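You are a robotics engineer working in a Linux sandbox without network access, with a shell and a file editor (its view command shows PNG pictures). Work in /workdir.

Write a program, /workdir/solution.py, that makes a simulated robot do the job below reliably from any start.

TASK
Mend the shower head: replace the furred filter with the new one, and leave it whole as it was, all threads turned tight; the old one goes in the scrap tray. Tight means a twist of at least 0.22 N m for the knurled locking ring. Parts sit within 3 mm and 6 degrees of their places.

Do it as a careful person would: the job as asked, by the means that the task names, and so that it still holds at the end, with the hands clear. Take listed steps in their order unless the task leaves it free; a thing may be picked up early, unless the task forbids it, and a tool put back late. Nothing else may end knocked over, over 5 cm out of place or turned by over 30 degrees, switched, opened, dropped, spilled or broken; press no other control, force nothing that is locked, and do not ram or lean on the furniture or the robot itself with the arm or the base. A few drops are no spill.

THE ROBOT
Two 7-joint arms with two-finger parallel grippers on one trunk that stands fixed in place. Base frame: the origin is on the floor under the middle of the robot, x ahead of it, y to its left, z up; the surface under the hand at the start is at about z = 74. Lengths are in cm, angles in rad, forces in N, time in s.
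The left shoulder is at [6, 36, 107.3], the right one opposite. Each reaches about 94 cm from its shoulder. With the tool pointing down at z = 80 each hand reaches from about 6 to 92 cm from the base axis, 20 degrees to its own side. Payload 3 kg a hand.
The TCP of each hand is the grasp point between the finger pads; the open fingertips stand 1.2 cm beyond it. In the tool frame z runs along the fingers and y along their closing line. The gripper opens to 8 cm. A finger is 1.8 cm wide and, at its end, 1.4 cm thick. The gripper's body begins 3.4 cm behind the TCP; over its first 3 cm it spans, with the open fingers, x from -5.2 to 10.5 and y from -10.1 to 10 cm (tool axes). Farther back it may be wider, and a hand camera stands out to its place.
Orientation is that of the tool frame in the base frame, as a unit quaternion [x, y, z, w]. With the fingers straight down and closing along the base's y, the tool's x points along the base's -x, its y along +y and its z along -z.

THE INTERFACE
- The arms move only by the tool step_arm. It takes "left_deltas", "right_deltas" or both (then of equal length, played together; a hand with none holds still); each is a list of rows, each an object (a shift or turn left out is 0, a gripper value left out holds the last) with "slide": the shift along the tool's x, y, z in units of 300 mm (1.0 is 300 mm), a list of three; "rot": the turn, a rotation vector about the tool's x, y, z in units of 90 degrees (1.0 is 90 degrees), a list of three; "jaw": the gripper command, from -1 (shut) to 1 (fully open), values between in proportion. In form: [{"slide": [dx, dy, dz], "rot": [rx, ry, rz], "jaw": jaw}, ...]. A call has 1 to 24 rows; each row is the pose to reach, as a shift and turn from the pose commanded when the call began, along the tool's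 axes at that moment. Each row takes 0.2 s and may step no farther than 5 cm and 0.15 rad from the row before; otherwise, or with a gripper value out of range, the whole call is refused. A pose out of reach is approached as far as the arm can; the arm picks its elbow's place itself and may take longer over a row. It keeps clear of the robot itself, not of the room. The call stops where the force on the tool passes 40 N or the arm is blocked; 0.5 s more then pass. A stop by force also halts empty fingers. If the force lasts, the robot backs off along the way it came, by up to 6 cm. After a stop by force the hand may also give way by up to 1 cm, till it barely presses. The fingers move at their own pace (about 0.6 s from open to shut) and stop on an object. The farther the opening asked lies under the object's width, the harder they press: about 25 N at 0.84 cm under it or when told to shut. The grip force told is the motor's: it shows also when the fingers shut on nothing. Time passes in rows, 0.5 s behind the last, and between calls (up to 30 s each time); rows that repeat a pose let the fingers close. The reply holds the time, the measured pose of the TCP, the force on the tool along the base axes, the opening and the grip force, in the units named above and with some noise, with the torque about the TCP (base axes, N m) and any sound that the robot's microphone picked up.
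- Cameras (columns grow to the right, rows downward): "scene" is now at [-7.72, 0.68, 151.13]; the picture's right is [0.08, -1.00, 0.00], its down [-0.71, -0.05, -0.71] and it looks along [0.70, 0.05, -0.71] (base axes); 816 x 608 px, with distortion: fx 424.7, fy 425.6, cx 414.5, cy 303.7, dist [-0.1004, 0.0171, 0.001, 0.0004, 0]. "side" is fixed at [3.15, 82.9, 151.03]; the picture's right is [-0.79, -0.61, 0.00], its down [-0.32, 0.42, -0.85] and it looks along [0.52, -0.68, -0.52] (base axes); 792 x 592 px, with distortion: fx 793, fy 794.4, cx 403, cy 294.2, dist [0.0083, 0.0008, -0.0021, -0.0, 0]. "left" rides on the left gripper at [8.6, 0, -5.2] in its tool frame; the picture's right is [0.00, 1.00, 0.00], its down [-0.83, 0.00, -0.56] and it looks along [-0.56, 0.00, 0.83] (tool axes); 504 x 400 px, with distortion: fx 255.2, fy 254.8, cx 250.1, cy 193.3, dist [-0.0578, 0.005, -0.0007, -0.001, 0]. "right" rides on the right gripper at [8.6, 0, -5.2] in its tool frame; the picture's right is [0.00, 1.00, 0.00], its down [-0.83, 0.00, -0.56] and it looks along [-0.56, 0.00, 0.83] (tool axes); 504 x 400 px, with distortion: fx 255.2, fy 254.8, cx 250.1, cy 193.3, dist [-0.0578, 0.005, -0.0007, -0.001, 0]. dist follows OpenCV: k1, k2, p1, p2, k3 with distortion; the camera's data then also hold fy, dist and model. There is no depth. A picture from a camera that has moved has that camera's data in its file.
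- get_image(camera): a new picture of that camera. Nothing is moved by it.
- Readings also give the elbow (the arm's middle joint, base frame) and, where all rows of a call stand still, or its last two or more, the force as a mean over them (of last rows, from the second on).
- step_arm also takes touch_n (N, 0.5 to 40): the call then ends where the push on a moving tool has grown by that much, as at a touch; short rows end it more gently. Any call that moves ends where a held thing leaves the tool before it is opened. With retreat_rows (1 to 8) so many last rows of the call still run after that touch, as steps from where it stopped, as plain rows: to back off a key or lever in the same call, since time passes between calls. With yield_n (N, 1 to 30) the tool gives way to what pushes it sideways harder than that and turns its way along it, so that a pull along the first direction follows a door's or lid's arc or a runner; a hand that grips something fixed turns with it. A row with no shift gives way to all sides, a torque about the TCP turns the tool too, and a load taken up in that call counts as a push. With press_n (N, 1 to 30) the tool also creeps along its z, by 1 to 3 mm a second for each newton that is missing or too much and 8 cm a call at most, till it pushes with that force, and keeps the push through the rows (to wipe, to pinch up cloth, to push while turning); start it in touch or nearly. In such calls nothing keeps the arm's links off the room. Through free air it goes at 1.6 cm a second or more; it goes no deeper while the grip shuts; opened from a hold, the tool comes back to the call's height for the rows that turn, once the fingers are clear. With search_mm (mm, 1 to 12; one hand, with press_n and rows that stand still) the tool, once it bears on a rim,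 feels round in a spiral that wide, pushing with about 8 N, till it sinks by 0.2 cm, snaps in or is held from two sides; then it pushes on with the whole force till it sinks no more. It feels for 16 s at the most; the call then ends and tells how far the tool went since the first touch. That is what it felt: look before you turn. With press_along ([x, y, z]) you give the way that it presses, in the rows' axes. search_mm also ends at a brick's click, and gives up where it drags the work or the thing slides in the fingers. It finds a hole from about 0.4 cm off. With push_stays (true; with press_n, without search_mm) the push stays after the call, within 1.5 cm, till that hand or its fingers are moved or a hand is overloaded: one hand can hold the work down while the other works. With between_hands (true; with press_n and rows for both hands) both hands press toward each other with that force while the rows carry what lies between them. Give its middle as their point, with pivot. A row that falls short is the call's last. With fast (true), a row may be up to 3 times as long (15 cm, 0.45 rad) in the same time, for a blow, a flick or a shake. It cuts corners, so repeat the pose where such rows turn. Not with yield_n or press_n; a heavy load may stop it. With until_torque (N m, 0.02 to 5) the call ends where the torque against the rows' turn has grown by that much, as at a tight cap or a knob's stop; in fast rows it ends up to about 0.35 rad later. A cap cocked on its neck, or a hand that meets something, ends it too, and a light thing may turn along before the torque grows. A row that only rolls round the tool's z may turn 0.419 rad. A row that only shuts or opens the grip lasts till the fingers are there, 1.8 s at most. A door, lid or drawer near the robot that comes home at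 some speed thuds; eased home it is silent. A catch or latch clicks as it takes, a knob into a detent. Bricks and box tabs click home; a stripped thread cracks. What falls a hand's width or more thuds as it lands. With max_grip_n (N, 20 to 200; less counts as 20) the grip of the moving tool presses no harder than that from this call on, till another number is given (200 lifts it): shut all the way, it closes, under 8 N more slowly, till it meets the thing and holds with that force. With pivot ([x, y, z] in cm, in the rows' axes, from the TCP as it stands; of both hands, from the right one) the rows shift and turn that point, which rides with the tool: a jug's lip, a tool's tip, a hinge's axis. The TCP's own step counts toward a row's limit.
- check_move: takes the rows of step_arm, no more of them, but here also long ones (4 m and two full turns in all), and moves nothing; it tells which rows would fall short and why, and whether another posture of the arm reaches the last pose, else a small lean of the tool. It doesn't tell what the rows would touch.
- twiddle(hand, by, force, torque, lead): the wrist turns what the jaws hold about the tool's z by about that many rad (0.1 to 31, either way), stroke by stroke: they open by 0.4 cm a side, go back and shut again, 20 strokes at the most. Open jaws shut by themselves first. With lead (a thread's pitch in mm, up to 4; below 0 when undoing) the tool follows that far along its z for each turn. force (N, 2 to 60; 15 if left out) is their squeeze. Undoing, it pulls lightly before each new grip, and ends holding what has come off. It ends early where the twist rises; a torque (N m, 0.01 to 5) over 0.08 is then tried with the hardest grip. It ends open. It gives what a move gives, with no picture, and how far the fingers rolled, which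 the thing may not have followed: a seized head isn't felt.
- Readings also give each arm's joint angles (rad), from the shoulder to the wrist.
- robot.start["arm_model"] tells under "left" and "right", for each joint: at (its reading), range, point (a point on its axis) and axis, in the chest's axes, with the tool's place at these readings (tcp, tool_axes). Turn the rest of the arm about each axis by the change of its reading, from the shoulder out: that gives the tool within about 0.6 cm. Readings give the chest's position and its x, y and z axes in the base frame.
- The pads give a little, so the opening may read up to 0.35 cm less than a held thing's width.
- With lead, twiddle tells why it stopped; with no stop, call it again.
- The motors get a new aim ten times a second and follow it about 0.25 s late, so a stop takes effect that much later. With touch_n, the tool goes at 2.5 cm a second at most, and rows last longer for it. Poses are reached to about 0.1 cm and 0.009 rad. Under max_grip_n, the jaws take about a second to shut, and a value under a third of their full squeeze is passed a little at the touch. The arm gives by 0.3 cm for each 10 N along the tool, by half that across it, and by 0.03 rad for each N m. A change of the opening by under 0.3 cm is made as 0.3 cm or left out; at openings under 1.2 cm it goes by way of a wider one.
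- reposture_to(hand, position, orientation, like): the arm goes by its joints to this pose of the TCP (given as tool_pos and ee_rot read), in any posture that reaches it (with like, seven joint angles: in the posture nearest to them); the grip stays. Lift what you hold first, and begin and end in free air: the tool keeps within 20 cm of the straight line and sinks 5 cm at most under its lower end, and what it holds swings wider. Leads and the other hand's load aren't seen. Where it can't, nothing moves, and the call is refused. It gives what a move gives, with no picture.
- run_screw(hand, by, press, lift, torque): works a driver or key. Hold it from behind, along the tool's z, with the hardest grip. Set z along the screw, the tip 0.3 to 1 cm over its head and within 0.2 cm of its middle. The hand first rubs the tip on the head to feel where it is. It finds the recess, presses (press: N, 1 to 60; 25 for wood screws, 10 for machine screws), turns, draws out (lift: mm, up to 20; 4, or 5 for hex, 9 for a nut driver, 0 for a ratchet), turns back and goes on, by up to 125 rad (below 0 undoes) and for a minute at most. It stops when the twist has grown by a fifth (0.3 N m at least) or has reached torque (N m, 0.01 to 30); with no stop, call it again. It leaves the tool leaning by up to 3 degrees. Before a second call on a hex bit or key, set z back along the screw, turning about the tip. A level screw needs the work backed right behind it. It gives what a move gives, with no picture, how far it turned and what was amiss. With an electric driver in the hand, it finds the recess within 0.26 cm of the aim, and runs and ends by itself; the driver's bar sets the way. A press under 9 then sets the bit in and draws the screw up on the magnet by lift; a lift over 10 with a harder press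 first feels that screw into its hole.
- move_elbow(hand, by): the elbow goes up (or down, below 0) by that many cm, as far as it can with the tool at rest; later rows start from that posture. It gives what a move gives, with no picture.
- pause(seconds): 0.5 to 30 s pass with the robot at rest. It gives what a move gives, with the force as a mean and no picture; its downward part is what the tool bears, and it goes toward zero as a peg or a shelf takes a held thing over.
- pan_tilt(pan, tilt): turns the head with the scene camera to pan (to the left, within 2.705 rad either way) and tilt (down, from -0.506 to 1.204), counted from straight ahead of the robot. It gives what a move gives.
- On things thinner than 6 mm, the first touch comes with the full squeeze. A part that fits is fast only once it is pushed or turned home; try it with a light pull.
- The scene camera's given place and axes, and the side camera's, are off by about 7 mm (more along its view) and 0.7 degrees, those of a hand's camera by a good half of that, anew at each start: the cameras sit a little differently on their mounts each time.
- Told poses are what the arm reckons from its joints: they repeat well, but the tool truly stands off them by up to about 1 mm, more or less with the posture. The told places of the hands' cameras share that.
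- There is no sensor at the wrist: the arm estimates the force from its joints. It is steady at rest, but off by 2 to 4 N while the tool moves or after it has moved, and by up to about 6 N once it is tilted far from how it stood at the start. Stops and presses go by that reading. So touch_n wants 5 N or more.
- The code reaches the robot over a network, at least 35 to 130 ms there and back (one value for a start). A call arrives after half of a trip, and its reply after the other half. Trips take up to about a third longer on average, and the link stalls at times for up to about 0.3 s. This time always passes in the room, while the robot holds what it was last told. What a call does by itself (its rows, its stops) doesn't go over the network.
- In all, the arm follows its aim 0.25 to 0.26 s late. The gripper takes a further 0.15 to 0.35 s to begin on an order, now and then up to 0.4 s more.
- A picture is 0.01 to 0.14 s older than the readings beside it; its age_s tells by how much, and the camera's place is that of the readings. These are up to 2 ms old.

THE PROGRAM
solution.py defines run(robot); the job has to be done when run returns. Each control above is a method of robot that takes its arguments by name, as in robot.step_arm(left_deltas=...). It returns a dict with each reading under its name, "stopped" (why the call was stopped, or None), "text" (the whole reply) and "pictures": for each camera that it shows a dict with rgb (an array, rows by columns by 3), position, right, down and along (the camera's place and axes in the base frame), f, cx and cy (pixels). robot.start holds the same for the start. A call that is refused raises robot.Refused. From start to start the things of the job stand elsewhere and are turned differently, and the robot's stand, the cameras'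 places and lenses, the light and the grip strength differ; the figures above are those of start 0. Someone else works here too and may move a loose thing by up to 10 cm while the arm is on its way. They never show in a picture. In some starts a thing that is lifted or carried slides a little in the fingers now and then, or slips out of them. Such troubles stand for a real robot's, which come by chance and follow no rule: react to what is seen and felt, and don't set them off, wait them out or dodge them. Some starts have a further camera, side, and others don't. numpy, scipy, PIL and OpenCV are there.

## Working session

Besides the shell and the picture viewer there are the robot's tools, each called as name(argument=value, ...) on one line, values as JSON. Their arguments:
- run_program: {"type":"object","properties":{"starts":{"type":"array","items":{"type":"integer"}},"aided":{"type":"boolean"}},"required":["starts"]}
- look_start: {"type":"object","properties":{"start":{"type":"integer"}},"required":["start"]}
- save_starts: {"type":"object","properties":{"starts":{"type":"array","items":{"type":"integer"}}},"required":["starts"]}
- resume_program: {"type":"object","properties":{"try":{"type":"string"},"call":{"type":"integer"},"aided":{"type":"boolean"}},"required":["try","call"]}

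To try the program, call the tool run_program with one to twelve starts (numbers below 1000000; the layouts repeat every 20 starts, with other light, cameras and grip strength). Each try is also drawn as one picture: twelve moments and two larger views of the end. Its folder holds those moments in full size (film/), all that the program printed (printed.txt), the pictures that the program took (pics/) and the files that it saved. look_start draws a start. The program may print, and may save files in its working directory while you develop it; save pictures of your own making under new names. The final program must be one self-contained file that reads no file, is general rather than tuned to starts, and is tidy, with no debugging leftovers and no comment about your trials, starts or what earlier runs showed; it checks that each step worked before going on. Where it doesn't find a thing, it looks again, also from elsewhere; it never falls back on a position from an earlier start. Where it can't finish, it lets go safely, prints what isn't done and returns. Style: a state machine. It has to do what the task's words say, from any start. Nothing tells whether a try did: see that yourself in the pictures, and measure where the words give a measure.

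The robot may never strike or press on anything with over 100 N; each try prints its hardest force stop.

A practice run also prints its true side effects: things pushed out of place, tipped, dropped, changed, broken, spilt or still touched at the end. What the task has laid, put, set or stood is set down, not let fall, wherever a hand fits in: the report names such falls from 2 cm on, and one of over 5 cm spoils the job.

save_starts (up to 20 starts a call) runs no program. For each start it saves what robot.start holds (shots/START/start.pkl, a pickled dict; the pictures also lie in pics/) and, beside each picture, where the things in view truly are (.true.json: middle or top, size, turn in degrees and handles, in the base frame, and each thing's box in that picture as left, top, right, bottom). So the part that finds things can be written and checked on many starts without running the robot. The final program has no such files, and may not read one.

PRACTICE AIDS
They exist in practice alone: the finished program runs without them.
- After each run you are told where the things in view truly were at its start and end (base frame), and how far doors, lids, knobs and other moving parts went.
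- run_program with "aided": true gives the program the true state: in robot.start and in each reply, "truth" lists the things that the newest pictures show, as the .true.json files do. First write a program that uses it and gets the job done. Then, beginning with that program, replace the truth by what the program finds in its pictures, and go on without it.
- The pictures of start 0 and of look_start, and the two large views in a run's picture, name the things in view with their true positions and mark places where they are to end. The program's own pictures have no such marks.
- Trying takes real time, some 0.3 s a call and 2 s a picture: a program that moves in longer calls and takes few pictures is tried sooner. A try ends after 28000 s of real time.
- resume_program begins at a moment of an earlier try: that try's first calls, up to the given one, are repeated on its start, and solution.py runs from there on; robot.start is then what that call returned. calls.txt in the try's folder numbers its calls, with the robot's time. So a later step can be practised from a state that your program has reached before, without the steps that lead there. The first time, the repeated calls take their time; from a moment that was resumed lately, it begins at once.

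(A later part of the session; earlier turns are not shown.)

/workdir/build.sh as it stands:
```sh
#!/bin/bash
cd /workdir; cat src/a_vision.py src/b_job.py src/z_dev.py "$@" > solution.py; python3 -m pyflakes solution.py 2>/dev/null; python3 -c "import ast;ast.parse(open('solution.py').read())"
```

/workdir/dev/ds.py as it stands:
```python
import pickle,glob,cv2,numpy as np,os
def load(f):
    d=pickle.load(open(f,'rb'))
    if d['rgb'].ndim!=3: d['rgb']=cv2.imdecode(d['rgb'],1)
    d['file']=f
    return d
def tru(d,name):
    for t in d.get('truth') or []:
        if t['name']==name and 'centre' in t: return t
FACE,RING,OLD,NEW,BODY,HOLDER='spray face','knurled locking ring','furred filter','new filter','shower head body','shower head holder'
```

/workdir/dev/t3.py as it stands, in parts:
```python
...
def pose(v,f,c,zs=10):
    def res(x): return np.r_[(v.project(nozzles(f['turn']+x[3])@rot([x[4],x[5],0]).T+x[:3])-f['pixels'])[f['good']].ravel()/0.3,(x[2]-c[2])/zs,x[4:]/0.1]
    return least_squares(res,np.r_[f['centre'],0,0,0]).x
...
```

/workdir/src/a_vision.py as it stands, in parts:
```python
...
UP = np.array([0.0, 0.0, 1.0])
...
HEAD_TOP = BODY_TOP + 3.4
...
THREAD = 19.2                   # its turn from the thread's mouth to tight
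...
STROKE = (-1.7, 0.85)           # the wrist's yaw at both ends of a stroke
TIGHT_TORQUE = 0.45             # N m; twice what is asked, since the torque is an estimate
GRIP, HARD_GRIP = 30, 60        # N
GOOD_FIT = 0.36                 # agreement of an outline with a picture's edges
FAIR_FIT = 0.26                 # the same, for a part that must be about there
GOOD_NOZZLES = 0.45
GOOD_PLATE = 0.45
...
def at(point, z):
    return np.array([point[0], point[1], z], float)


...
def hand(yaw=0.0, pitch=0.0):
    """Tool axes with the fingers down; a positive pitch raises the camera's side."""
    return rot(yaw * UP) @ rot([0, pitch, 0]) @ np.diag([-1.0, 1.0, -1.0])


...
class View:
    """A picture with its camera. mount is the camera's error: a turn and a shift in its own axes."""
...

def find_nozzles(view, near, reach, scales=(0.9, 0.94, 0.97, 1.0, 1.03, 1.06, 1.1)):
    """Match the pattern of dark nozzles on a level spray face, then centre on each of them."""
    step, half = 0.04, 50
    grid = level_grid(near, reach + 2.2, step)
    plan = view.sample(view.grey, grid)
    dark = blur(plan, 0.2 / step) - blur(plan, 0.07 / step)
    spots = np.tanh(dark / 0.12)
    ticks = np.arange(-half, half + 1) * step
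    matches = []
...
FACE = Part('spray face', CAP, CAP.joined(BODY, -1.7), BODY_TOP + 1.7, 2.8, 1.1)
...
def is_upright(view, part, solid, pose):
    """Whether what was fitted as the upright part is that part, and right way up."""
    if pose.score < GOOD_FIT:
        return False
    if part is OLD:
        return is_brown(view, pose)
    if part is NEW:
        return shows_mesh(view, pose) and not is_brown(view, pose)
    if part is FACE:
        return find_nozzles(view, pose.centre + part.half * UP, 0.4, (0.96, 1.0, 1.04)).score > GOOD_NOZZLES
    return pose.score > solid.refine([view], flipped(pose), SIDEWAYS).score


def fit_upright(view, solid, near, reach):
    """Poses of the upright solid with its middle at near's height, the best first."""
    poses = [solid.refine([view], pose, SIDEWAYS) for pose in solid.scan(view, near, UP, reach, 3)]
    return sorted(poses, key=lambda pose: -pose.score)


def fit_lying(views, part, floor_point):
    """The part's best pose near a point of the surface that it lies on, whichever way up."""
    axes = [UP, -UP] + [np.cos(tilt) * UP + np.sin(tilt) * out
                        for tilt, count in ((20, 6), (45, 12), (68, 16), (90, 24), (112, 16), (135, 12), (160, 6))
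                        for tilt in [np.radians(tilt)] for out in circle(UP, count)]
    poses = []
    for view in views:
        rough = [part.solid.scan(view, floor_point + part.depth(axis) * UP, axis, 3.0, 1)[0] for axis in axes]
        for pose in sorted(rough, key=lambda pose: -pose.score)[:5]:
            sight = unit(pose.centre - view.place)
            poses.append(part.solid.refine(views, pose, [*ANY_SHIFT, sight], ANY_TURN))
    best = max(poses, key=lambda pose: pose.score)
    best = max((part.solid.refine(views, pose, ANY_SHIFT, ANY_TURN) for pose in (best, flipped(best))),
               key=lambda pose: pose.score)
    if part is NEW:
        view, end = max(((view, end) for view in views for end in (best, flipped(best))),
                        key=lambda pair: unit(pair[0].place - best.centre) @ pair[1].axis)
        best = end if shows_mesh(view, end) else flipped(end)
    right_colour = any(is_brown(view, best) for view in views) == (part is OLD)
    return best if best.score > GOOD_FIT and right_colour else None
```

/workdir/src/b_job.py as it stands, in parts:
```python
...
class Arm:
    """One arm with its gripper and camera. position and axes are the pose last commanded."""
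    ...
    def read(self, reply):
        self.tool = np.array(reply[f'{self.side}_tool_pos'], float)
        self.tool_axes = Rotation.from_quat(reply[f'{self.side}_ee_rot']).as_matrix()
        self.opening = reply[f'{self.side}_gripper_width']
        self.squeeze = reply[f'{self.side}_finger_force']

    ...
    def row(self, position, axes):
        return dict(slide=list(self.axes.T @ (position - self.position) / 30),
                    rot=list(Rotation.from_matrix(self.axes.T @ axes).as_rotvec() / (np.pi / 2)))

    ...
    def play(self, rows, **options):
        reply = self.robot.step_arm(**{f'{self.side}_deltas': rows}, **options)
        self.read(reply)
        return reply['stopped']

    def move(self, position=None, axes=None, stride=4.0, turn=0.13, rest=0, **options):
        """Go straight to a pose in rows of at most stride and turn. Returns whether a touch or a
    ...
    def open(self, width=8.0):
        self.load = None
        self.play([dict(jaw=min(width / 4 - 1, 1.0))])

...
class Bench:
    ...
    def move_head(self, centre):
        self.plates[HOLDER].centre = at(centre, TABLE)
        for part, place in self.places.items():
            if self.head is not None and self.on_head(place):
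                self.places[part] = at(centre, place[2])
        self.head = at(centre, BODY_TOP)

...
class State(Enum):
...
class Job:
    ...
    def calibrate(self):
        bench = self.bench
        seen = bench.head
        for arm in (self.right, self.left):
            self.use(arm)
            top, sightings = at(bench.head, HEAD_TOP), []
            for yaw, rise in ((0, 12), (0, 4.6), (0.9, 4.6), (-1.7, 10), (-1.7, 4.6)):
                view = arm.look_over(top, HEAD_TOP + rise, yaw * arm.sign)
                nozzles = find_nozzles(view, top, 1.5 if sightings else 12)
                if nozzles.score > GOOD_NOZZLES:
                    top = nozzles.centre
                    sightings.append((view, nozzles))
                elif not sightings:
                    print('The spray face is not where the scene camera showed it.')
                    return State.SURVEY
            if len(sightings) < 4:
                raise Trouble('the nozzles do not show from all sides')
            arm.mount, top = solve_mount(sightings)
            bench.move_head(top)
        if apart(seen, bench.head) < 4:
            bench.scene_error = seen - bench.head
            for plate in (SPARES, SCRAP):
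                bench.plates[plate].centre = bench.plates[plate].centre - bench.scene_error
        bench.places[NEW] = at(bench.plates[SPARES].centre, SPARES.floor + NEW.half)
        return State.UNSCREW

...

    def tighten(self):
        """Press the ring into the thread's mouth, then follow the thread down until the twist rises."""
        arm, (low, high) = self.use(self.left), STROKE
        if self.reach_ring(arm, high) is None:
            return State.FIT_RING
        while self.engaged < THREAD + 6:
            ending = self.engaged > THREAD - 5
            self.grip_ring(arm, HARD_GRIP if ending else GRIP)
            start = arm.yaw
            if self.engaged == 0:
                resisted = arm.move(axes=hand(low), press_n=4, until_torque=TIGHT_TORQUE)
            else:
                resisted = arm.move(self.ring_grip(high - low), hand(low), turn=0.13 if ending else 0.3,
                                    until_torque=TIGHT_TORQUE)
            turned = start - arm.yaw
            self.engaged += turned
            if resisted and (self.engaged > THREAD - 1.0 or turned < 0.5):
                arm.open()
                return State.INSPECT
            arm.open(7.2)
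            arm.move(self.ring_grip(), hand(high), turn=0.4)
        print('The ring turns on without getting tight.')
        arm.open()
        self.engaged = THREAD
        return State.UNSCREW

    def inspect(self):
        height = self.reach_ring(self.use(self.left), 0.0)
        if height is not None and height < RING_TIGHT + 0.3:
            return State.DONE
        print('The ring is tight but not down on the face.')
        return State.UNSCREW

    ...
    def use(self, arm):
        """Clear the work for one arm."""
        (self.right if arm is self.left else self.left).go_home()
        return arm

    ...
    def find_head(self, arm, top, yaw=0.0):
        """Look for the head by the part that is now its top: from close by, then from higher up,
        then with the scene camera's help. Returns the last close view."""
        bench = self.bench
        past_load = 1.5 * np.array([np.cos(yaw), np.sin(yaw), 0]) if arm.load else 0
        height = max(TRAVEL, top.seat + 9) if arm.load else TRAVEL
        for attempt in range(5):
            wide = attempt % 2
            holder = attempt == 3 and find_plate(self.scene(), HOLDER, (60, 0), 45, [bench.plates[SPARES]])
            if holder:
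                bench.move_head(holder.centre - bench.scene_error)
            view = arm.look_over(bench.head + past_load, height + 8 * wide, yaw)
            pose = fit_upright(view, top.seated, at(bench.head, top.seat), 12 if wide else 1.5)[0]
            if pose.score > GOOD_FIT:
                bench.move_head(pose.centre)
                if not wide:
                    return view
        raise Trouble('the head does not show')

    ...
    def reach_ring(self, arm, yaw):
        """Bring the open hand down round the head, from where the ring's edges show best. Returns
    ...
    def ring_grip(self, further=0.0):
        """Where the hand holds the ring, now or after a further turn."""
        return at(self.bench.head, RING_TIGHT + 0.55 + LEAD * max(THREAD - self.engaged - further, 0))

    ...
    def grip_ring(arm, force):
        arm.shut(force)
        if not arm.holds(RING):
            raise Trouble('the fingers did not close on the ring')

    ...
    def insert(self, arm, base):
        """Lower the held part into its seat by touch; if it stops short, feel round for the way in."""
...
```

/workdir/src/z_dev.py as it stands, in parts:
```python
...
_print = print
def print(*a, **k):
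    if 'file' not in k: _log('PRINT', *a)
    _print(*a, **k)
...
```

```bash
cd /workdir && grep -v "pic " runs/026_start0/log.txt | sed -n 1,24p | cut -c1-200; echo; grep -n -B12 -A8 "no longer" runs/026_start8/log.txt | cut -c1-260 | head -50; echo; grep -n -B22 -A3 "! find_head" runs/026_start18/log.txt | cut -c1-250 | head -40
```

```text
   0.0 #0  > survey 
   4.4 #4    = find_plate view scrap tray [60, 0] 45 [] -> scrap tray [ 80.5 -23.   74. ] 96
   4.4 #4    = find_plate view spares tray [60, 0] 45 [scrap tray [ 80.5 -23.   74. ] 96] -> spares tray [70.75 28.25 74.  ] 76
   4.4 #4    = find_plate view holder [60, 0] 45 [scrap tray [ 80.5 -23.   74. ] 96, spares tray [70.75 28.25 74.  ] 76] -> holder [71.75  5.75 74.  ] 56
   4.4 #4  < survey -> State.CALIBRATE
   4.4 #4  > calibrate 
   9.0 #6    = find_nozzles view [71.75  5.75 85.4 ] 12 -> Nozzles(0.66 [71.55  4.83 85.4 ])
  11.1 #8    = find_nozzles view [71.55  4.83 85.4 ] 1.50 -> Nozzles(0.55 [71.35  4.83 85.4 ])
  13.5 #10    = find_nozzles view [71.35  4.83 85.4 ] 1.50 -> Nozzles(0.59 [70.91  5.59 85.4 ])
  19.5 #13    = find_nozzles view [70.91  5.59 85.4 ] 1.50 -> Nozzles(0.24 [72.27  5.39 85.4 ])
  20.9 #15    = find_nozzles view [70.91  5.59 85.4 ] 1.50 -> Nozzles(0.24 [72.47  4.71 85.4 ])
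  20.9 #15    ! calibrate the nozzles do not show from all sides
  20.9 #15  PRINT While trying to measure the head with the hand cameras: the nozzles do not show from all sides.
  20.9 #15  > let_go 
  22.8 #17  < let_go -> None
  22.8 #17  > calibrate 
  27.2 #20    = find_nozzles view [71.75  5.75 85.4 ] 12 -> Nozzles(0.64 [71.59  4.87 85.4 ])
  29.4 #22    = find_nozzles view [71.59  4.87 85.4 ] 1.50 -> Nozzles(0.55 [71.39  4.83 85.4 ])
  31.7 #24    = find_nozzles view [71.39  4.83 85.4 ] 1.50 -> Nozzles(0.59 [70.95  5.55 85.4 ])
  37.9 #27    = find_nozzles view [70.95  5.55 85.4 ] 1.50 -> Nozzles(0.24 [72.27  5.39 85.4 ])
  39.3 #29    = find_nozzles view [70.95  5.55 85.4 ] 1.50 -> Nozzles(0.26 [72.51  4.71 85.4 ])
  39.3 #29    ! calibrate the nozzles do not show from all sides
  39.3 #29  PRINT While trying to measure the head with the hand cameras: the nozzles do not show from all sides.
  39.3 #29  > let_go 

155- 211.5 #147  < fit_filter -> State.FIT_FACE
156- 211.5 #147  > fit_face 
157- 211.5 #147    > locate  spray face
158- 211.5 #147      > find_standing  spray face [40.94  8.06 75.7 ]
159- 215.2 #150        pic 28 left body [56.8, -13.3, 79.2] t0 | new [56.8, -13.4, 83.4] t0 | face [40.8, 8.0, 75.7] t0 | ring [40.9, -3.9, 74.8] t0 | fur [60.5, -36.7, 75.8] t0
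160- 215.2 #150        = fit_upright view  [40.94  8.06 75.7 ] 2 -> [Pose([40.98  8.06 75.7 ] lean 0 head 0 s 0.50)]
161- 215.2 #150        = find_nozzles view [40.98  8.06 77.4 ] 0.40 [0.96, 1.00, 1.04] -> Nozzles(0.64 [40.98  8.06 77.4 ])
162- 215.2 #150        = is_upright view spray face  Pose([40.98  8.06 75.7 ] lean 0 head 0 s 0.50) -> True
163- 215.2 #150      < find_standing -> Pose([40.98  8.06 75.7 ] lean 0 head 0 s 0.50)
164- 215.2 #150    < locate -> Pose([40.98  8.06 75.7 ] lean 0 head 0 s 0.50)
165- 215.2 #150    > take  left spray face Pose([40.98  8.06 75.7 ] lean 0 head 0 s 0.50)
166- 221.9 #155      pic 29 left body [56.8, -13.3, 79.2] t0 | new [56.8, -13.4, 83.4] t0 | face [44.5, 14.3, 75.7] t0 | ring [40.9, -3.9, 74.8] t0 | fur [60.5, -36.7, 75.8] t0
167: 221.9 #155      ! take the spray face is no longer where it was seen
168: 221.9 #155    ! fit_face the spray face is no longer where it was seen
169: 221.9 #155  PRINT While trying to fit the spray face: the spray face is no longer where it was seen.
170- 221.9 #155  > let_go 
171- 225.4 #158  < let_go -> None
172- 225.4 #158  > fit_face 
173- 225.4 #158    > locate  spray face
174- 225.4 #158      > find_standing  spray face [40.98  8.06 75.7 ]
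175- 227.0 #161        pic 30 left body [56.8, -13.3, 79.2] t0 | new [56.8, -13.4, 83.4] t0 | face [44.5, 14.3, 75.7] t0 | ring [40.9, -3.9, 74.8] t0 | fur [60.5, -36.7, 75.8] t0
176- 227.0 #161        = fit_upright view  [40.98  8.06 75.7 ] 2 -> [Pose([38.81  9.12 75.7 ] lean 0 head 0 s 0.14), Pose([43.14  5.82 75.7 ] lean 0 head 0 s 0.07), Pose([42.27  9.51 75.7 ] lean 0 head 0 s 0.07)]
177- 227.0 #161        = is_upright view spray face  Pose([38.81  9.12 75.7 ] lean 0 head 0 s 0.14) -> False

214- 268.8 #190      . left {'touch_n': 5} [77.67, 1.84, 83.43] F [-0.6, -3.0, 1.9] M [0.22, 0.06, -0.15] w 5.7 28.4 stopped in row 18 (left hand): the force on the tool changed by as much as was asked; the commanded pose now lies on the row's line, 
215- 268.8 #191      pic 36 left body [77.8, 1.8, 79.2] t0 | new [77.9, 1.8, 83.4] t0 | face [77.8, 1.8, 83.7] t0 | ring [77.7, 1.9, 82.9] t0 | fur [68.1, -17.0, 75.8] t0
216- 268.8 #191      = measure_load left view  -> Pose([77.8   1.81 82.66] lean 0 head -128 s 0.48)
217- 272.3 #194    < insert -> None
218- 272.3 #194  < fit_ring -> State.FIT_RING
219- 272.3 #194  > fit_ring 
220- 272.3 #194    > locate  locking ring
221- 272.3 #194      > find_standing  locking ring [77.8   1.81 82.66]
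222- 273.1 #195        > reach_ring  left 0.00
223- 273.8 #196          > find_head  left spray face 0.00
224- 274.7 #198            pic 37 left body [77.8, 1.8, 79.2] t0 | new [77.7, 1.8, 83.4] t0 | face [77.8, 1.9, 83.7] t0 | ring [77.8, 1.8, 82.5] t0 | fur [68.1, -17.0, 75.8] t0
225- 274.7 #198            = fit_upright view  [77.85  1.89 83.7 ] 1.50 -> [Pose([78.77  1.75 83.7 ] lean 0 head 0 s 0.26), Pose([77.    1.77 83.7 ] lean 0 head 0 s 0.23)]
226- 276.9 #201            pic 38 left body [77.8, 1.8, 79.2] t0 | new [77.7, 1.8, 83.4] t0 | face [77.8, 1.9, 83.7] t0 | ring [77.8, 1.8, 82.5] t0 | fur [68.1, -17.0, 75.8] t0
227- 276.9 #201            = fit_upright view  [77.85  1.89 83.7 ] 12 -> [Pose([77.92  1.86 83.7 ] lean 0 head 0 s 0.37), Pose([76.39  2.04 83.7 ] lean 0 head 0 s 0.25), Pose([77.36 -2.58 83.7 ] lean 0 head 0 s 0.22)]
228- 278.7 #203            pic 39 left body [77.8, 1.8, 79.2] t0 | new [77.7, 1.8, 83.4] t0 | face [77.8, 1.9, 83.7] t0 | ring [77.8, 1.8, 82.5] t0 | fur [68.1, -17.0, 75.8] t0
229- 278.7 #203            = fit_upright view  [77.92  1.86 83.7 ] 1.50 -> [Pose([77.74  1.81 83.7 ] lean 0 head 0 s 0.32), Pose([78.57  1.99 83.7 ] lean 0 head 0 s 0.30)]
230- 284.2 #206            pic 40 scene body [77.8, 1.8, 79.2] t0 | new [77.7, 1.8, 83.4] t0 | face [77.8, 1.9, 83.7] t0 | ring [77.8, 1.8, 82.5] t0 | fur [68.1, -17.0, 75.8] t0
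231- 284.2 #206            = find_plate view holder [60, 0] 45 [spares tray [69.66 24.52 74.  ] 72] -> holder [78.    2.25 74.  ] 60
232- 288.9 #208            pic 41 left body [77.8, 1.8, 79.2] t0 | new [77.7, 1.8, 83.4] t0 | face [77.8, 1.9, 83.7] t0 | ring [77.8, 1.8, 82.5] t0 | fur [68.1, -17.0, 75.8] t0
233- 288.9 #208            = fit_upright view  [77.66  2.02 83.7 ] 12 -> [Pose([77.99  1.8  83.7 ] lean 0 head 0 s 0.36), Pose([76.41  2.02 83.7 ] lean 0 head 0 s 0.28), Pose([77.46 -2.64 83.7 ] lean 0 head 0 s 0.22)]
234- 291.5 #210            pic 42 left body [77.8, 1.8, 79.2] t0 | new [77.7, 1.8, 83.4] t0 | face [77.8, 1.9, 83.7] t0 | ring [77.8, 1.8, 82.5] t0 | fur [68.1, -17.0, 75.8] t0
235- 291.5 #210            = fit_upright view  [77.66  2.02 83.7 ] 1.50 -> [Pose([77.7   1.77 83.7 ] lean 0 head 0 s 0.30)]
236: 291.5 #210            ! find_head the head does not show
237- 291.5 #210          ! reach_ring the head does not show
238- 291.5 #210        ! find_standing the head does not show
239- 291.5 #210      ! locate the head does not show
240- 291.5 #210    ! fit_ring the head does not show
241- 291.5 #210  PRINT While trying to put the locking ring on: the head does not show.
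242- 291.5 #210  > let_go 
243- 294.0 #212  < let_go -> None
244- 294.0 #212  > fit_ring 
245- 294.0 #212    > locate  locking ring
246- 294.0 #212      > find_standing  locking ring [77.66  2.02 82.66]
247- 294.7 #213        > reach_ring  left 0.00
248- 295.5 #214          > find_head  left spray face 0.00
249- 296.2 #216            pic 43 left body [77.8, 1.8, 79.2] t0 | new [77.7, 1.8, 83.4] t0 | face [77.8, 1.9, 83.7] t0 | ring [77.8, 1.8, 82.5] t0 | fur [68.1, -17.0, 75.8] t0
250- 296.2 #216            = fit_upright view  [77.66  2.02 83.7 ] 1.50 -> [Pose([77.78  1.79 83.7 ] lean 0 head 0 s 0.32), Pose([78.61  1.82 83.7 ] lean 0 head 0 s 0.23)]
251- 299.2 #219            pic 44 left body [77.8, 1.8, 79.2] t0 | new [77.7, 1.8, 83.4] t0 | face [77.8, 1.9, 83.7] t0 | ring [77.8, 1.8, 82.5] t0 | fur [68.1, -17.0, 75.8] t0
252- 299.2 #219            = fit_upright view  [77.66  2.02 83.7 ] 12 -> [Pose([78.    1.83 83.7 ] lean 0 head 0 s 0.37), Pose([76.4   1.99 83.7 ] lean 0 head 0 s 0.24), Pose([77.07 -2.54 83.7 ] lean 0 head 0 s 0.20)]
253- 301.1 #221            pic 45 left body [77.8, 1.8, 79.2] t0 | new [77.7, 1.8, 83.4] t0 | face [77.8, 1.9, 83.7] t0 | ring [77.8, 1.8, 82.5] t0 | fur [68.1, -17.0, 75.8] t0
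```

```bash
cd /workdir && sed -n '/> tighten/,$p' runs/026_start8/log.txt | cut -c1-330; cat runs/026_start8/printed.txt | tail
```

```text
 290.6 #211  > tighten 
 290.6 #211    > reach_ring  left 0.85
 292.5 #212      > find_head  left spray face 0.85
 295.6 #215        pic 43 left body [56.8, -13.3, 79.2] t0 | new [56.8, -13.4, 83.4] t0 | face [56.8, -13.4, 83.7] t0 | ring [56.8, -13.3, 82.5] t0 | fur [60.5, -36.7, 75.8] t0
 295.6 #215        = fit_upright view  [ 56.85 -13.32  83.7 ] 1.50 -> [Pose([ 56.88 -13.37  83.7 ] lean 0 head 0 s 0.47)]
 295.6 #215      < find_head -> view
 299.2 #216      . left {'touch_n': 10} [56.84, -13.39, 83.12] F [0.6, 0.2, 0.1] M [0.06, 0.27, 0.25] w 7.86 0.0 
 299.2 #217      pic 44 left body [56.8, -13.3, 79.2] t0 | new [56.8, -13.4, 83.4] t0 | face [56.8, -13.4, 83.7] t0 | ring [56.8, -13.3, 82.5] t0 | fur [60.5, -36.7, 75.8] t0
 299.2 #217    < reach_ring -> 82.47
 302.2 #218    . left {'max_grip_n': 30} [56.83, -13.38, 83.13] F [0.7, 0.2, -0.1] M [0.06, 0.27, 0.25] w 5.71 31.0 
 306.8 #219    . left {'press_n': 4, 'until_torque': 0.45} [56.86, -13.34, 83.05] F [-1.1, 3.8, 4.0] M [0.09, 0.41, 0.15] w 5.71 31.1 
 312.2 #222    . left {'max_grip_n': 30} [56.82, -13.39, 82.73] F [0.5, -0.3, 0.4] M [0.16, 0.16, 0.11] w 5.74 30.7 
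 314.6 #223    . left {'until_torque': 0.45} [56.84, -13.31, 82.65] F [-0.3, 2.5, 0.3] M [0.23, 0.09, 0.13] w 5.74 30.9 
 319.4 #226    . left {'max_grip_n': 30} [56.82, -13.37, 82.68] F [1.0, -0.7, 0.0] M [0.07, -0.03, 0.08] w 5.71 31.4 
 322.6 #227    . left {'until_torque': 0.45} [56.89, -13.35, 82.63] F [-1.1, 2.9, 2.8] M [0.05, -0.06, 0.22] w 5.71 30.6 
 327.6 #230    . left {'max_grip_n': 30} [56.81, -13.43, 82.53] F [0.3, 0.0, -0.2] M [0.08, 0.02, 0.2] w 5.71 31.2 
 330.0 #231    . left {'until_torque': 0.45} [56.86, -13.28, 82.45] F [-0.3, 3.2, 0.2] M [-0.07, 0.1, 0.25] w 5.71 31.8 
 334.8 #234    . left {'max_grip_n': 30} [56.8, -13.4, 82.51] F [0.2, 0.0, 0.0] M [0.1, 0.11, 0.17] w 5.6 30.9 
 337.2 #235    . left {'until_torque': 0.45} [56.9, -13.29, 82.44] F [-1.9, 3.0, 2.1] M [0.0, 0.09, 0.06] w 5.6 31.1 
 341.9 #238    . left {'max_grip_n': 30} [56.84, -13.43, 82.41] F [0.2, -0.1, -0.1] M [-0.05, -0.14, 0.19] w 5.57 30.6 
 344.3 #239    . left {'until_torque': 0.45} [56.81, -13.31, 82.33] F [-3.3, 2.2, 0.6] M [0.35, 0.1, 0.21] w 5.57 30.6 
 349.7 #242    . left {'max_grip_n': 60} [56.82, -13.41, 82.35] F [0.6, -0.1, -0.2] M [0.0, 0.14, 0.21] w 5.65 31.3 
 354.3 #243    . left {'until_torque': 0.45} [56.81, -13.33, 82.3] F [-4.0, 3.7, 3.6] M [-0.1, 0.29, 0.21] w 5.65 30.5 
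 359.7 #246    . left {'max_grip_n': 60} [56.85, -13.4, 82.25] F [0.2, 0.3, -1.1] M [0.02, 0.08, 0.25] w 5.71 30.0 
 363.6 #247    . left {'until_torque': 0.45} [56.86, -13.44, 82.23] F [1.3, -1.9, -0.4] M [0.18, 0.16, 0.04] w 5.6 27.2 stopped in row 15 (left hand): the torque grew by the amount asked; the commanded pose is now the measured one
 364.8 #248  < tighten -> State.INSPECT
 364.8 #248  > inspect 
 364.8 #248    > reach_ring  left 0.00
 365.6 #249      > find_head  left spray face 0.00
 368.8 #252        pic 45 left body [56.9, -13.5, 79.2] t0 | new [56.9, -13.6, 83.4] t0 | face [56.9, -13.6, 83.7] t0 | ring [56.9, -13.5, 81.9] t0 | fur [60.5, -36.7, 75.8] t0
 368.8 #252        = fit_upright view  [ 56.88 -13.37  83.7 ] 1.50 -> [Pose([ 56.91 -13.55  83.7 ] lean 0 head 0 s 0.49), Pose([ 55.57 -13.42  83.7 ] lean 0 head 0 s 0.27)]
 368.8 #252      < find_head -> view
 372.7 #253      . left {'touch_n': 10} [56.93, -13.46, 82.48] F [1.3, -1.1, 0.2] M [0.29, 0.07, 0.35] w 8.0 0.1 
 372.7 #254      pic 46 left body [56.9, -13.5, 79.2] t0 | new [56.9, -13.6, 83.4] t0 | face [56.9, -13.6, 83.7] t0 | ring [56.9, -13.5, 81.9] t0 | fur [60.5, -36.7, 75.8] t0
 372.7 #254    < reach_ring -> 81.87
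 372.7 #254  < inspect -> State.DONE
 378.8 #256  PRINT The shower head is mended.
While trying to fit the spray face: the spray face is no longer where it was seen.
The shower head is mended.
t 378.8 real 467
```

```bash
cd /workdir && python3 - <<'EOF'
import sys; sys.path.insert(0,'dev')
from ds import *
import glob,pickle
M=pickle.load(open('dev/mounts.pkl','rb'))
for run in M:
    out=[]
    for tag in ['head4.5','stroke0','stroke7','tight0','tight7','done']:
        g=sorted(glob.glob(run+f'/*_{tag}.pkl'))
        if not g: continue
        d=load(g[-1]); h=tru(d,HOLDER); b=tru(d,BODY)
        if tag=='head4.5': h0,b0=h,b
        elif h and b: out.append(f"{tag} {h['yaw']-h0['yaw']:+.0f}/{b['yaw']-b0['yaw']:+.0f} {np.hypot(*(np.array(h['centre'])-h0['centre'])[:2]):.1f}")
    print(run[5:],' | '.join(out))
EOF
grep -h "torque grew" runs/023_*/log.txt runs/012_*/log.txt | cut -c1-220 | head -30; sed -n '/> tighten/,$p' runs/026_start18/log.txt | grep "torque grew" | cut -c1-200
```

```text
010_start2 stroke0 +0/+3 0.0 | stroke7 +0/+2 0.0 | tight0 +0/-3 0.0 | tight7 -7/-4 0.8 | done -7/-4 0.8
010_start3 stroke0 +0/+3 0.0 | stroke7 +0/+1 0.0 | tight0 +0/+0 0.0 | tight7 -9/-12 1.1 | done -9/-11 1.1
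011_start4 stroke0 +0/+2 0.0 | stroke7 +0/+0 0.0
011_start5 stroke0 +0/+3 0.0 | stroke7 +0/+2 0.0 | tight0 +0/-2 0.0 | tight7 -2/-1 0.0 | done -2/-1 0.0
011_start6 stroke0 +0/+4 0.0 | stroke7 +0/+2 0.0
011_start7 stroke0 +0/+4 0.0 | stroke7 +0/+3 0.0 | tight0 +0/-3 0.0 | tight7 -1/-1 0.0 | done -1/-1 0.0
012_start10 stroke0 +0/+3 0.0 | stroke7 +0/+3 0.0 | tight0 +0/-4 0.0 | tight7 -1/+2 0.0 | done -1/+2 0.0
012_start11 stroke0 +0/+4 0.0 | stroke7 +0/+1 0.0 | tight0 +0/-3 0.0 | tight7 -5/-3 0.4 | done -5/-5 0.4
012_start12 stroke0 +0/+3 0.0 | stroke7 +0/+3 0.0 | tight0 +0/-1 0.0 | tight7 -2/-2 0.0 | done -2/-2 0.0
012_start13 stroke0 +0/+3 0.0 | stroke7 +0/+3 0.0 | tight0 +0/-3 0.0 | tight7 -6/-4 0.1 | done -6/-4 0.1
012_start14 stroke0 +0/+3 0.0 | stroke7 +0/-1 0.0 | tight0 +0/-3 0.0 | tight7 -4/-4 0.1 | done -4/-3 0.1
012_start26 stroke0 +0/+4 0.0 | stroke7 +0/+1 0.0 | tight0 +0/-3 0.0 | tight7 +0/-3 0.1 | done +0/-3 0.1
012_start8 stroke0 +0/+3 0.0 | stroke7 +0/+2 0.0 | tight0 +0/-3 0.0 | tight7 -1/-2 0.0 | done -1/-2 0.0
012_start9 stroke0 +0/+3 0.0 | stroke7 +0/+3 0.0
023_start15 stroke0 +0/+4 0.0 | stroke7 +0/+3 0.0
023_start16 stroke0 +0/+3 0.0 | stroke7 +0/+0 0.0 | tight0 +0/-2 0.0 | tight7 -5/-2 0.1 | done -5/-2 0.1
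023_start17 stroke0 +0/+2 0.0 | stroke7 +0/+1 0.0 | tight0 +0/-3 0.0 | tight7 -1/+0 0.0 | done -1/+0 0.0
023_start18 stroke0 +0/+3 0.0 | stroke7 +0/+2 0.0 | tight0 +0/-4 0.0 | tight7 +0/-3 0.0 | done +0/-3 0.0
023_start19 stroke0 +0/+4 0.0 | stroke7 +0/+3 0.0 | tight0 +0/-2 0.0 | tight7 -1/-2 0.0 | done -1/-2 0.0
023_start20 stroke0 +0/+4 0.0 | stroke7 +0/+2 0.0 | tight0 +0/-3 0.0 | tight7 +0/+1 0.0 | done +0/+1 0.0
023_start21 stroke0 +0/+3 0.0 | stroke7 +0/+2 0.0 | tight0 +0/+0 0.0 | tight7 -3/-3 0.0 | done -3/-3 0.0
023_start22 stroke0 +0/+3 0.0 | stroke7 +0/+1 0.0 | tight0 +0/-3 0.0 | tight7 +0/+2 0.0 | done +0/+2 0.0
023_start23 stroke0 +0/+4 0.0 | stroke7 +0/+1 0.0
023_start24 stroke0 +0/+3 0.0 | stroke7 +0/+3 0.0 | tight0 +0/-1 0.0 | tight7 -6/-8 0.4 | done -6/-8 0.4
023_start25 stroke0 +0/+4 0.0 | stroke7 +0/+3 0.0 | tight0 +0/-3 0.0 | tight7 +0/+0 0.0 | done +0/-1 0.0
023_start27 stroke0 +0/+4 0.0 | stroke7 +0/+0 0.0
   >> 266.3 stopped in row 18 (left hand): the torque grew by the amount asked; the commanded pose is now the measured one
   >> 254.6 stopped in row 20 (left hand): the torque grew by the amount asked; the commanded pose is now the measured one
   >> 263.4 stopped in row 18 (left hand): the torque grew by the amount asked; the commanded pose is now the measured one
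   >> 263.0 stopped in row 18 (left hand): the torque grew by the amount asked; the commanded pose is now the measured one
   >> 281.9 stopped in row 18 (left hand): the torque grew by the amount asked; the commanded pose is now the measured one
   >> 295.5 stopped in row 18 (left hand): the torque grew by the amount asked; the commanded pose is now the measured one
   >> 261.8 stopped in row 18 (left hand): the torque grew by the amount asked; the commanded pose is now the measured one
   >> 273.9 stops so far: 1, the hardest at 40 N | stopped in row 18 (left hand): the torque grew by the amount asked; the commanded pose is now the measured one
   >> 270.5 stopped in row 18 (left hand): the torque grew by the amount asked; the commanded pose is now the measured one
   >> 271.0 stopped in row 19 (left hand): the torque grew by the amount asked; the commanded pose is now the measured one
   >> 273.8 stopped in row 17 (left hand): the torque grew by the amount asked; the commanded pose is now the measured one
   >> 291.8 stopped in row 18 (left hand): the torque grew by the amount asked; the commanded pose is now the measured one
   >> 298.7 stopped in row 19 (left hand): the torque grew by the amount asked; the commanded pose is now the measured one
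   >> 271.4 stopped in row 19 (left hand): the torque grew by the amount asked; the commanded pose is now the measured one
   >> 267.0 stopped in row 18 (left hand): the torque grew by the amount asked; the commanded pose is now the measured one
   >> 268.2 stopped in row 19 (left hand): the torque grew by the amount asked; the commanded pose is now the measured one
 395.6 #277    . left {'until_torque': 0.45} [77.86, 1.81, 82.34] F [-0.4, -1.4, -0.7] M [-0.01, -0.11, -0.05] w 5.66 28.2 stopped in row 12 (left hand): the torque grew by the amount asked; the comma
```

```bash
cd /workdir && sed -n 240,250p runs/026_start8/calls.txt | cut -c1-150; cat > dev/y1.py <<'EOF'
def run(robot):
    arm = Arm(robot, 'left')
    def tr():
        T = {t['name']: t for t in robot.get_image(camera='scene')['truth'] if 'centre' in t}
        return [T[n]['yaw'] if n in T else None for n in ('shower head holder', 'shower head body', 'knurled locking ring')], T['shower head holder']['centre']
    def still():
        r = robot.pause(seconds=0.5); return r['left_moment'], r['left_ft_force']
    _print(round(arm.yaw, 3), still(), tr())
    p = arm.position.copy()
    y = arm.yaw - 1.4
    arm.move(p - 0.045 * UP, hand(y))
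    for k in range(22):
        y -= 0.03
        arm.move(p - 0.05 * UP, hand(y), touch_n=39) if False else arm.play([arm.row(p - 0.05 * UP, hand(y))])
        arm.position, arm.axes = p - 0.05 * UP, hand(y)
        _print(round(y, 2), round(arm.yaw, 3), still(), tr())
EOF
./build.sh dev/y1.py
```

```text
240 345.9 s step_arm
241 347.9 s step_arm
242 349.7 s step_arm
243 354.3 s step_arm
244 355.9 s step_arm
245 358.0 s step_arm
246 359.7 s step_arm
247 363.6 s step_arm
248 364.8 s step_arm
249 365.6 s step_arm
250 366.8 s step_arm
```

resume_program(try="026_start8", call=246, aided=true)

```text
start 8: the program ran to its end; ended at 407 s after 69 calls; force stops 0; side effects: shower ring is still touched; picture: runs/027_start8/film.png
truly, at the start (base frame, cm): shower head holder middle [56.8, -13.3, 75.8], turned -120.0 degrees; shower head body middle [56.8, -13.3, 79.2], turned -120.0 degrees; new filter middle [59.8, 13.7, 75.8], turned -77.0 degrees; spray face middle [56.8, -13.3, 83.7], turned -120.0 degrees; knurled locking ring middle [56.8, -13.3, 81.9], turned -120.0 degrees; scrap tray top [60.4, -36.7, 74.4], turned -97.0 degrees; scrap tray middle [60.4, -36.7, 75.2], turned -97.0 degrees; spares tray middle [59.8, 13.7, 74.6], turned -77.0 degrees; guest towel middle [64.4, -63.5, 76.4], its own corners [[52.7, -59.5, 74.7], [54.3, -69.9, 74.7], [75.1, -69.9, 76.5], [76.9, -57.5, 78.9]], 26% lying open; laundry tub middle [64.5, -63.7, 77.2], turned -90.0 degrees
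truly, at the end (base frame, cm): shower head holder middle [56.8, -13.4, 75.8], turned -137.0 degrees; shower head body middle [56.8, -13.4, 79.2], turned -142.0 degrees; new filter middle [56.8, -13.5, 83.4], turned -95.0 degrees; spray face middle [56.8, -13.5, 83.7], turned -141.0 degrees; knurled locking ring middle [56.8, -13.4, 81.9], turned -110.0 degrees; furred filter middle [60.5, -36.7, 75.8], turned -120.0 degrees; scrap tray top [60.4, -36.7, 74.4], turned -97.0 degrees; scrap tray middle [60.4, -36.7, 75.2], turned -97.0 degrees; spares tray middle [59.8, 13.7, 74.6], turned -77.0 degrees; shower head leaflet middle [87.6, -9.2, 87.3], turned -91.0 degrees; guest towel middle [64.4, -63.5, 76.4], its own corners [[52.7, -59.5, 74.7], [54.3, -69.9, 74.7], [75.1, -69.9, 76.5], [76.9, -57.5, 78.9]], 26% lying open; laundry tub middle [64.5, -63.7, 77.2], turned -90.0 degrees
0.851 ([0.01, 0.08, 0.24], [0.3, 0.3, -1.0]) ([-120.0, -120.0, -17.0], [56.8, -13.3, 75.8])
-0.58 -0.566 ([0.3, -0.01, 0.44], [1.4, 2.1, 0.6]) ([-120.0, -124.0, -89.0], [56.8, -13.4, 75.8])
-0.61 -0.606 ([0.2, 0.02, 0.35], [1.6, 1.9, 0.7]) ([-120.0, -124.0, -89.0], [56.8, -13.4, 75.8])
-0.64 -0.635 ([0.24, 0.06, 0.39], [1.5, 2.0, -0.1]) ([-120.0, -124.0, -89.0], [56.8, -13.4, 75.8])
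-0.67 -0.666 ([0.13, 0.06, 0.32], [1.4, 2.5, 0.1]) ([-120.0, -124.0, -89.0], [56.8, -13.4, 75.8])
-0.7 -0.702 ([0.34, 0.0, 0.24], [2.6, 0.7, 0.6]) ([-120.0, -124.0, -89.0], [56.8, -13.4, 75.8])
-0.73 -0.726 ([0.36, 0.07, 0.36], [2.4, 2.5, -0.2]) ([-120.0, -124.0, -89.0], [56.8, -13.4, 75.8])
-0.76 -0.752 ([0.31, -0.04, 0.52], [0.7, 2.9, 1.4]) ([-120.0, -124.0, -89.0], [56.8, -13.4, 75.8])
-0.79 -0.769 ([0.18, -0.01, 0.76], [2.4, 2.3, -0.4]) ([-120.0, -124.0, -89.0], [56.8, -13.4, 75.8])
-0.82 -0.797 ([0.08, 0.16, 0.81], [1.2, 3.0, 0.3]) ([-120.0, -125.0, -90.0], [56.8, -13.4, 75.8])
-0.85 -0.83 ([0.09, 0.23, 0.88], [1.4, 2.7, -0.1]) ([-121.0, -125.0, -92.0], [56.8, -13.4, 75.8])
-0.88 -0.863 ([0.01, 0.3, 0.81], [1.9, 3.2, -0.2]) ([-122.0, -127.0, -94.0], [56.8, -13.4, 75.8])
-0.91 -0.889 ([0.07, 0.32, 0.8], [2.3, 0.1, -0.4]) ([-124.0, -128.0, -95.0], [56.8, -13.5, 75.8])
-0.94 -0.917 ([0.05, 0.19, 0.88], [0.4, -0.4, -0.9]) ([-125.0, -129.0, -97.0], [56.8, -13.5, 75.8])
-0.97 -0.947 ([0.01, 0.1, 0.91], [0.2, -0.1, -0.5]) ([-126.0, -131.0, -98.0], [56.8, -13.5, 75.8])
-1.0 -0.978 ([-0.02, 0.14, 0.86], [-0.6, -0.1, -0.8]) ([-128.0, -132.0, -100.0], [56.8, -13.5, 75.8])
-1.03 -1.003 ([0.0, 0.09, 0.89], [-0.7, -0.5, 0.0]) ([-129.0, -133.0, -101.0], [56.8, -13.5, 75.8])
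-1.06 -1.04 ([0.04, 0.17, 0.81], [0.2, -0.9, 0.7]) ([-130.0, -135.0, -103.0], [56.8, -13.5, 75.8])
-1.09 -1.072 ([0.02, 0.13, 0.78], [0.2, -0.6, 0.8]) ([-132.0, -136.0, -104.0], [56.8, -13.5, 75.8])
-1.12 -1.098 ([0.05, 0.09, 0.88], [0.0, -0.6, 0.4]) ([-133.0, -137.0, -106.0], [56.8, -13.4, 75.8])
-1.15 -1.127 ([0.06, 0.05, 0.82], [-0.3, -0.7, 0.7]) ([-135.0, -139.0, -107.0], [56.8, -13.4, 75.8])
-1.18 -1.16 ([0.2, 0.18, 0.82], [-0.6, -1.3, 0.3]) ([-136.0, -140.0, -109.0], [56.8, -13.4, 75.8])
-1.21 -1.191 ([0.14, 0.15, 0.76], [0.1, -0.8, 0.2]) ([-137.0, -142.0, -110.0], [56.8, -13.4, 75.8])
```

```bash
cd /workdir && cat > dev/w3.py <<'EOF'
import sys,time; sys.path.insert(0,'dev'); sys.path.insert(0,'src')
import ds,glob,pickle,os
from ds import load,tru
from a_vision import *
np.set_printoptions(precision=2,suppress=True,linewidth=250)
M=pickle.load(open('dev/mounts.pkl','rb'))
for tag in ['head4.5','facein_left','ringin_over','done','done2']:
  R=[]
  for run in M:
    g=sorted(glob.glob(run+f'/*_{tag}.pkl'))
    if not g: continue
    d=load(g[-1]); v=View(d,M[run]); t=tru(d,ds.FACE)
    if not t or t['centre'][2]<83: continue
    c=np.array(t['centre'])
    f=fit_upright(v,FACE.seated,at(c,FACE.seat),1.5)[0]
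    n=find_nozzles(v,at(c,HEAD_TOP),1.5,(0.98,1,1.02))
    R.append([v.place[2]-5.2,f.score,*(f.centre-c)[:2],n.score,*(n.centre-c)[:2]])
  R=np.array(R); print(tag,len(R),'\n min',R.min(0),'\n med',np.median(R,0),'\n max',R.max(0),'\n sd ',R.std(0))
for f in ['026_start8/%03d'%k for k in range(33,46)]+['026_start18/%03d'%k for k in range(33,50)]:
    d=load('runs/'+f+'.pkl'); v=View(d,d['mount']); t=tru(d,ds.FACE); c=np.array(t['centre'])
    if d['cam']=='scene': continue
    n=find_nozzles(v,at(c,c[2]+1.7),1.5,(0.98,1,1.02)); print(f,v.place,tru(d,ds.RING)['centre'],round(n.score,2),n.centre-c)
EOF
python3 dev/w3.py
```

```text
head4.5 26 
 min [88.98  0.41 -0.24 -0.2   0.54 -0.2  -0.2 ] 
 med [89.89  0.47 -0.   -0.05  0.6   0.   -0.04] 
 max [90.81  0.6   0.11  0.17  0.67  0.12  0.16] 
 sd  [0.39 0.04 0.09 0.09 0.03 0.09 0.09]
facein_left 20 
 min [89.91  0.51 -0.19 -0.18  0.54 -0.16 -0.16] 
 med [90.47  0.58  0.02 -0.04  0.61  0.02 -0.04] 
 max [91.71  0.62  0.12  0.13  0.71  0.12  0.12] 
 sd  [0.41 0.03 0.09 0.07 0.04 0.09 0.07]
ringin_over 20 
 min [91.56  0.4  -0.22 -0.19  0.45 -0.2  -0.16] 
 med [92.1   0.5   0.02 -0.05  0.55  0.02 -0.08] 
 max [92.86  0.6   0.18  0.14  0.71  0.16  0.12] 
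 sd  [0.33 0.05 0.1  0.07 0.07 0.1  0.07]
done 20 
 min [89.56  0.4  -0.18 -0.14  0.53 -0.16 -0.16] 
 med [90.11  0.51  0.02 -0.03  0.59  0.02 -0.04] 
 max [90.95  0.57  0.15  0.13  0.7   0.16  0.12] 
 sd  [0.36 0.04 0.09 0.07 0.04 0.09 0.08]
done2 20 
 min [96.56  0.32 -0.2  -0.16  0.56 -0.2  -0.16] 
 med [97.14  0.42  0.03 -0.02  0.68  0.   -0.04] 
 max [97.87  0.51  0.24  0.12  0.76  0.16  0.12] 
 sd  [0.35 0.05 0.1  0.09 0.04 0.1  0.08]
026_start8/033 [35.42 14.52 86.11] [40.9, -3.9, 74.8] 0.65 [0.12 0.08 1.7 ]
026_start8/034 [ 49.11 -13.29  97.73] [40.9, -3.9, 74.8] 0.64 [0.12 0.08 1.7 ]
026_start8/035 [ 47.73 -13.23  90.09] [40.9, -3.9, 74.8] 0.68 [0.08 0.04 1.7 ]
026_start8/036 [ 47.67 -13.23  95.25] [40.9, -3.9, 74.8] 0.59 [0.08 0.04 1.7 ]
026_start8/037 [31.75 -3.68 95.4 ] [40.9, -3.9, 74.8] 0.62 [-0.04  0.08  1.7 ]
026_start8/038 [31.81 -3.79 84.84] [40.9, -3.9, 74.8] 0.0 [-1.68 -1.68  1.7 ]
026_start8/039 [ 49.12 -13.28  98.01] [58.2, -13.5, 92.1] 0.65 [0.12 0.04 1.7 ]
026_start8/040 [ 47.71 -13.2   88.69] [56.8, -13.4, 82.7] 0.68 [0.08 0.04 1.7 ]
026_start8/041 [ 47.62 -13.33  95.41] [56.8, -13.3, 82.5] 0.61 [0.08 0.08 1.7 ]
026_start8/042 [ 47.57 -13.27  88.39] [56.8, -13.3, 82.5] 0.54 [0.   0.08 1.7 ]
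026_start8/043 [ 50.65 -20.32  95.38] [56.8, -13.3, 82.5] 0.6 [0.08 0.04 1.7 ]
026_start8/044 [ 50.67 -20.33  88.46] [56.8, -13.3, 82.5] 0.49 [0.04 0.   1.7 ]
026_start8/045 [ 47.72 -13.32  95.43] [56.9, -13.5, 81.9] 0.59 [0.04 0.04 1.7 ]
026_start18/033 [41.5   3.55 95.65] [50.4, 3.7, 74.8] 0.18 [-1.68  1.16  1.7 ]
026_start18/034 [41.67  3.56 85.19] [50.4, 3.7, 74.8] 0.0 [-1.68 -1.68  1.7 ]
026_start18/035 [69.15  2.28 98.42] [78.1, 2.4, 92.0] 0.67 [-0.04  0.    1.7 ]
026_start18/036 [68.74  1.74 89.25] [77.7, 1.9, 82.9] 0.62 [-0.08 -0.04  1.7 ]
026_start18/037 [68.97  1.79 95.75] [77.8, 1.8, 82.5] 0.64 [ 0.   -0.16  1.7 ]
026_start18/038 [ 68.9    1.85 103.75] [77.8, 1.8, 82.5] 0.66 [ 0.08 -0.04  1.7 ]
026_start18/039 [68.93  1.82 95.78] [77.8, 1.8, 82.5] 0.65 [-0.08 -0.08  1.7 ]
026_start18/041 [ 68.79   1.95 103.95] [77.8, 1.8, 82.5] 0.68 [ 0.08 -0.08  1.7 ]
026_start18/042 [68.75  1.85 95.69] [77.8, 1.8, 82.5] 0.65 [-0.08 -0.12  1.7 ]
026_start18/043 [68.76  1.84 95.74] [77.8, 1.8, 82.5] 0.65 [-0.04 -0.12  1.7 ]
026_start18/044 [ 68.68   1.95 103.89] [77.8, 1.8, 82.5] 0.67 [ 0.12 -0.08  1.7 ]
026_start18/045 [68.91  1.83 95.94] [77.8, 1.8, 82.5] 0.65 [ 0.12 -0.12  1.7 ]
026_start18/047 [ 68.8    1.91 103.77] [77.8, 1.8, 82.5] 0.67 [ 0.16 -0.12  1.7 ]
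026_start18/048 [68.98  1.84 95.81] [77.8, 1.8, 82.5] 0.65 [ 0.12 -0.12  1.7 ]
026_start18/049 [68.98  1.82 95.75] [77.8, 1.8, 82.5] 0.65 [ 0.   -0.12  1.7 ]
```

```bash
cd /workdir && python3 - <<'EOF'
a=open('src/a_vision.py').read(); b=open('src/b_job.py').read()
def sub(s,old,new):
    assert s.count(old)==1,(s.count(old),old)
    return s.replace(old,new)
a=sub(a,"GOOD_NOZZLES = 0.45","GOOD_NOZZLES = 0.4")
a=sub(a,"TIGHT_TORQUE = 0.45             # N m; twice what is asked, since the torque is an estimate",
        "TIGHT_TORQUE = 0.4              # N m; well over what is asked, since the torque is an estimate")
a=sub(a,"def find_nozzles(view, near, reach, scales=(0.9, 0.94, 0.97, 1.0, 1.03, 1.06, 1.1)):","def find_nozzles(view, near, reach, scales=(0.96, 1.0, 1.04)):")
a=sub(a,"0.4, (0.96, 1.0, 1.04)).score","0.4).score")
a=sub(a,"def fit_lying(",'''def sight_head(view, top, near, reach):
    """Where a picture shows the head, going by the part that is now its top; None if nowhere."""
    if top is FACE:
        found, good = find_nozzles(view, at(near, HEAD_TOP), reach), GOOD_NOZZLES
    else:
        found, good = fit_upright(view, top.seated, at(near, top.seat), reach)[0], GOOD_FIT
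    return found.centre if found.score > good else None


def fit_lying(''')
b=sub(b,"find_nozzles(view, top, 1.5 if sightings else 12)","find_nozzles(view, top, 4 if sightings else 12, np.linspace(0.88, 1.12, 9))")
b=sub(b,"""            pose = fit_upright(view, top.seated, at(bench.head, top.seat), 12 if wide else 1.5)[0]
            if pose.score > GOOD_FIT:
                bench.move_head(pose.centre)
""","""            centre = sight_head(view, top, bench.head, 12 if wide else 1.5)
            if centre is not None:
                bench.move_head(centre)
""")
i=b.index("    def tighten("); j=b.index("    def inspect(")
b=b[:i]+'''    def tighten(self):
        """Press the ring into the thread's mouth and follow the thread down, the last of the way in
        short, slow strokes. It is tight when the twist rises again right after a new grip."""
        arm, (low, high) = self.use(self.left), STROKE
        if self.reach_ring(arm, high) is None:
            return State.FIT_RING
        resisted = False
        while self.engaged < THREAD + 4:
            free = THREAD - 0.8 - self.engaged
            slow = resisted or free < 0.5
            stroke = 1.15 if slow else min(high - low, free)
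            self.grip_ring(arm, HARD_GRIP if slow else GRIP)
            start = arm.yaw
            if self.engaged == 0:
                resisted = arm.move(axes=hand(high - stroke), press_n=4, until_torque=TIGHT_TORQUE)
            else:
                resisted = arm.move(self.ring_grip(stroke), hand(high - stroke), turn=0.05 if slow else 0.25,
                                    until_torque=TIGHT_TORQUE)
            turned = start - arm.yaw
            self.engaged += turned
            arm.open(7.2)
            if slow and resisted and turned < 0.6:
                return State.INSPECT
            arm.move(self.ring_grip(), hand(high), turn=0.4)
        print('The ring turns on without getting tight.')
        self.engaged = THREAD
        return State.UNSCREW

'''+b[j:]
open('src/a_vision.py','w').write(a); open('src/b_job.py','w').write(b)
EOF
./build.sh
```

```text
(no output)
```

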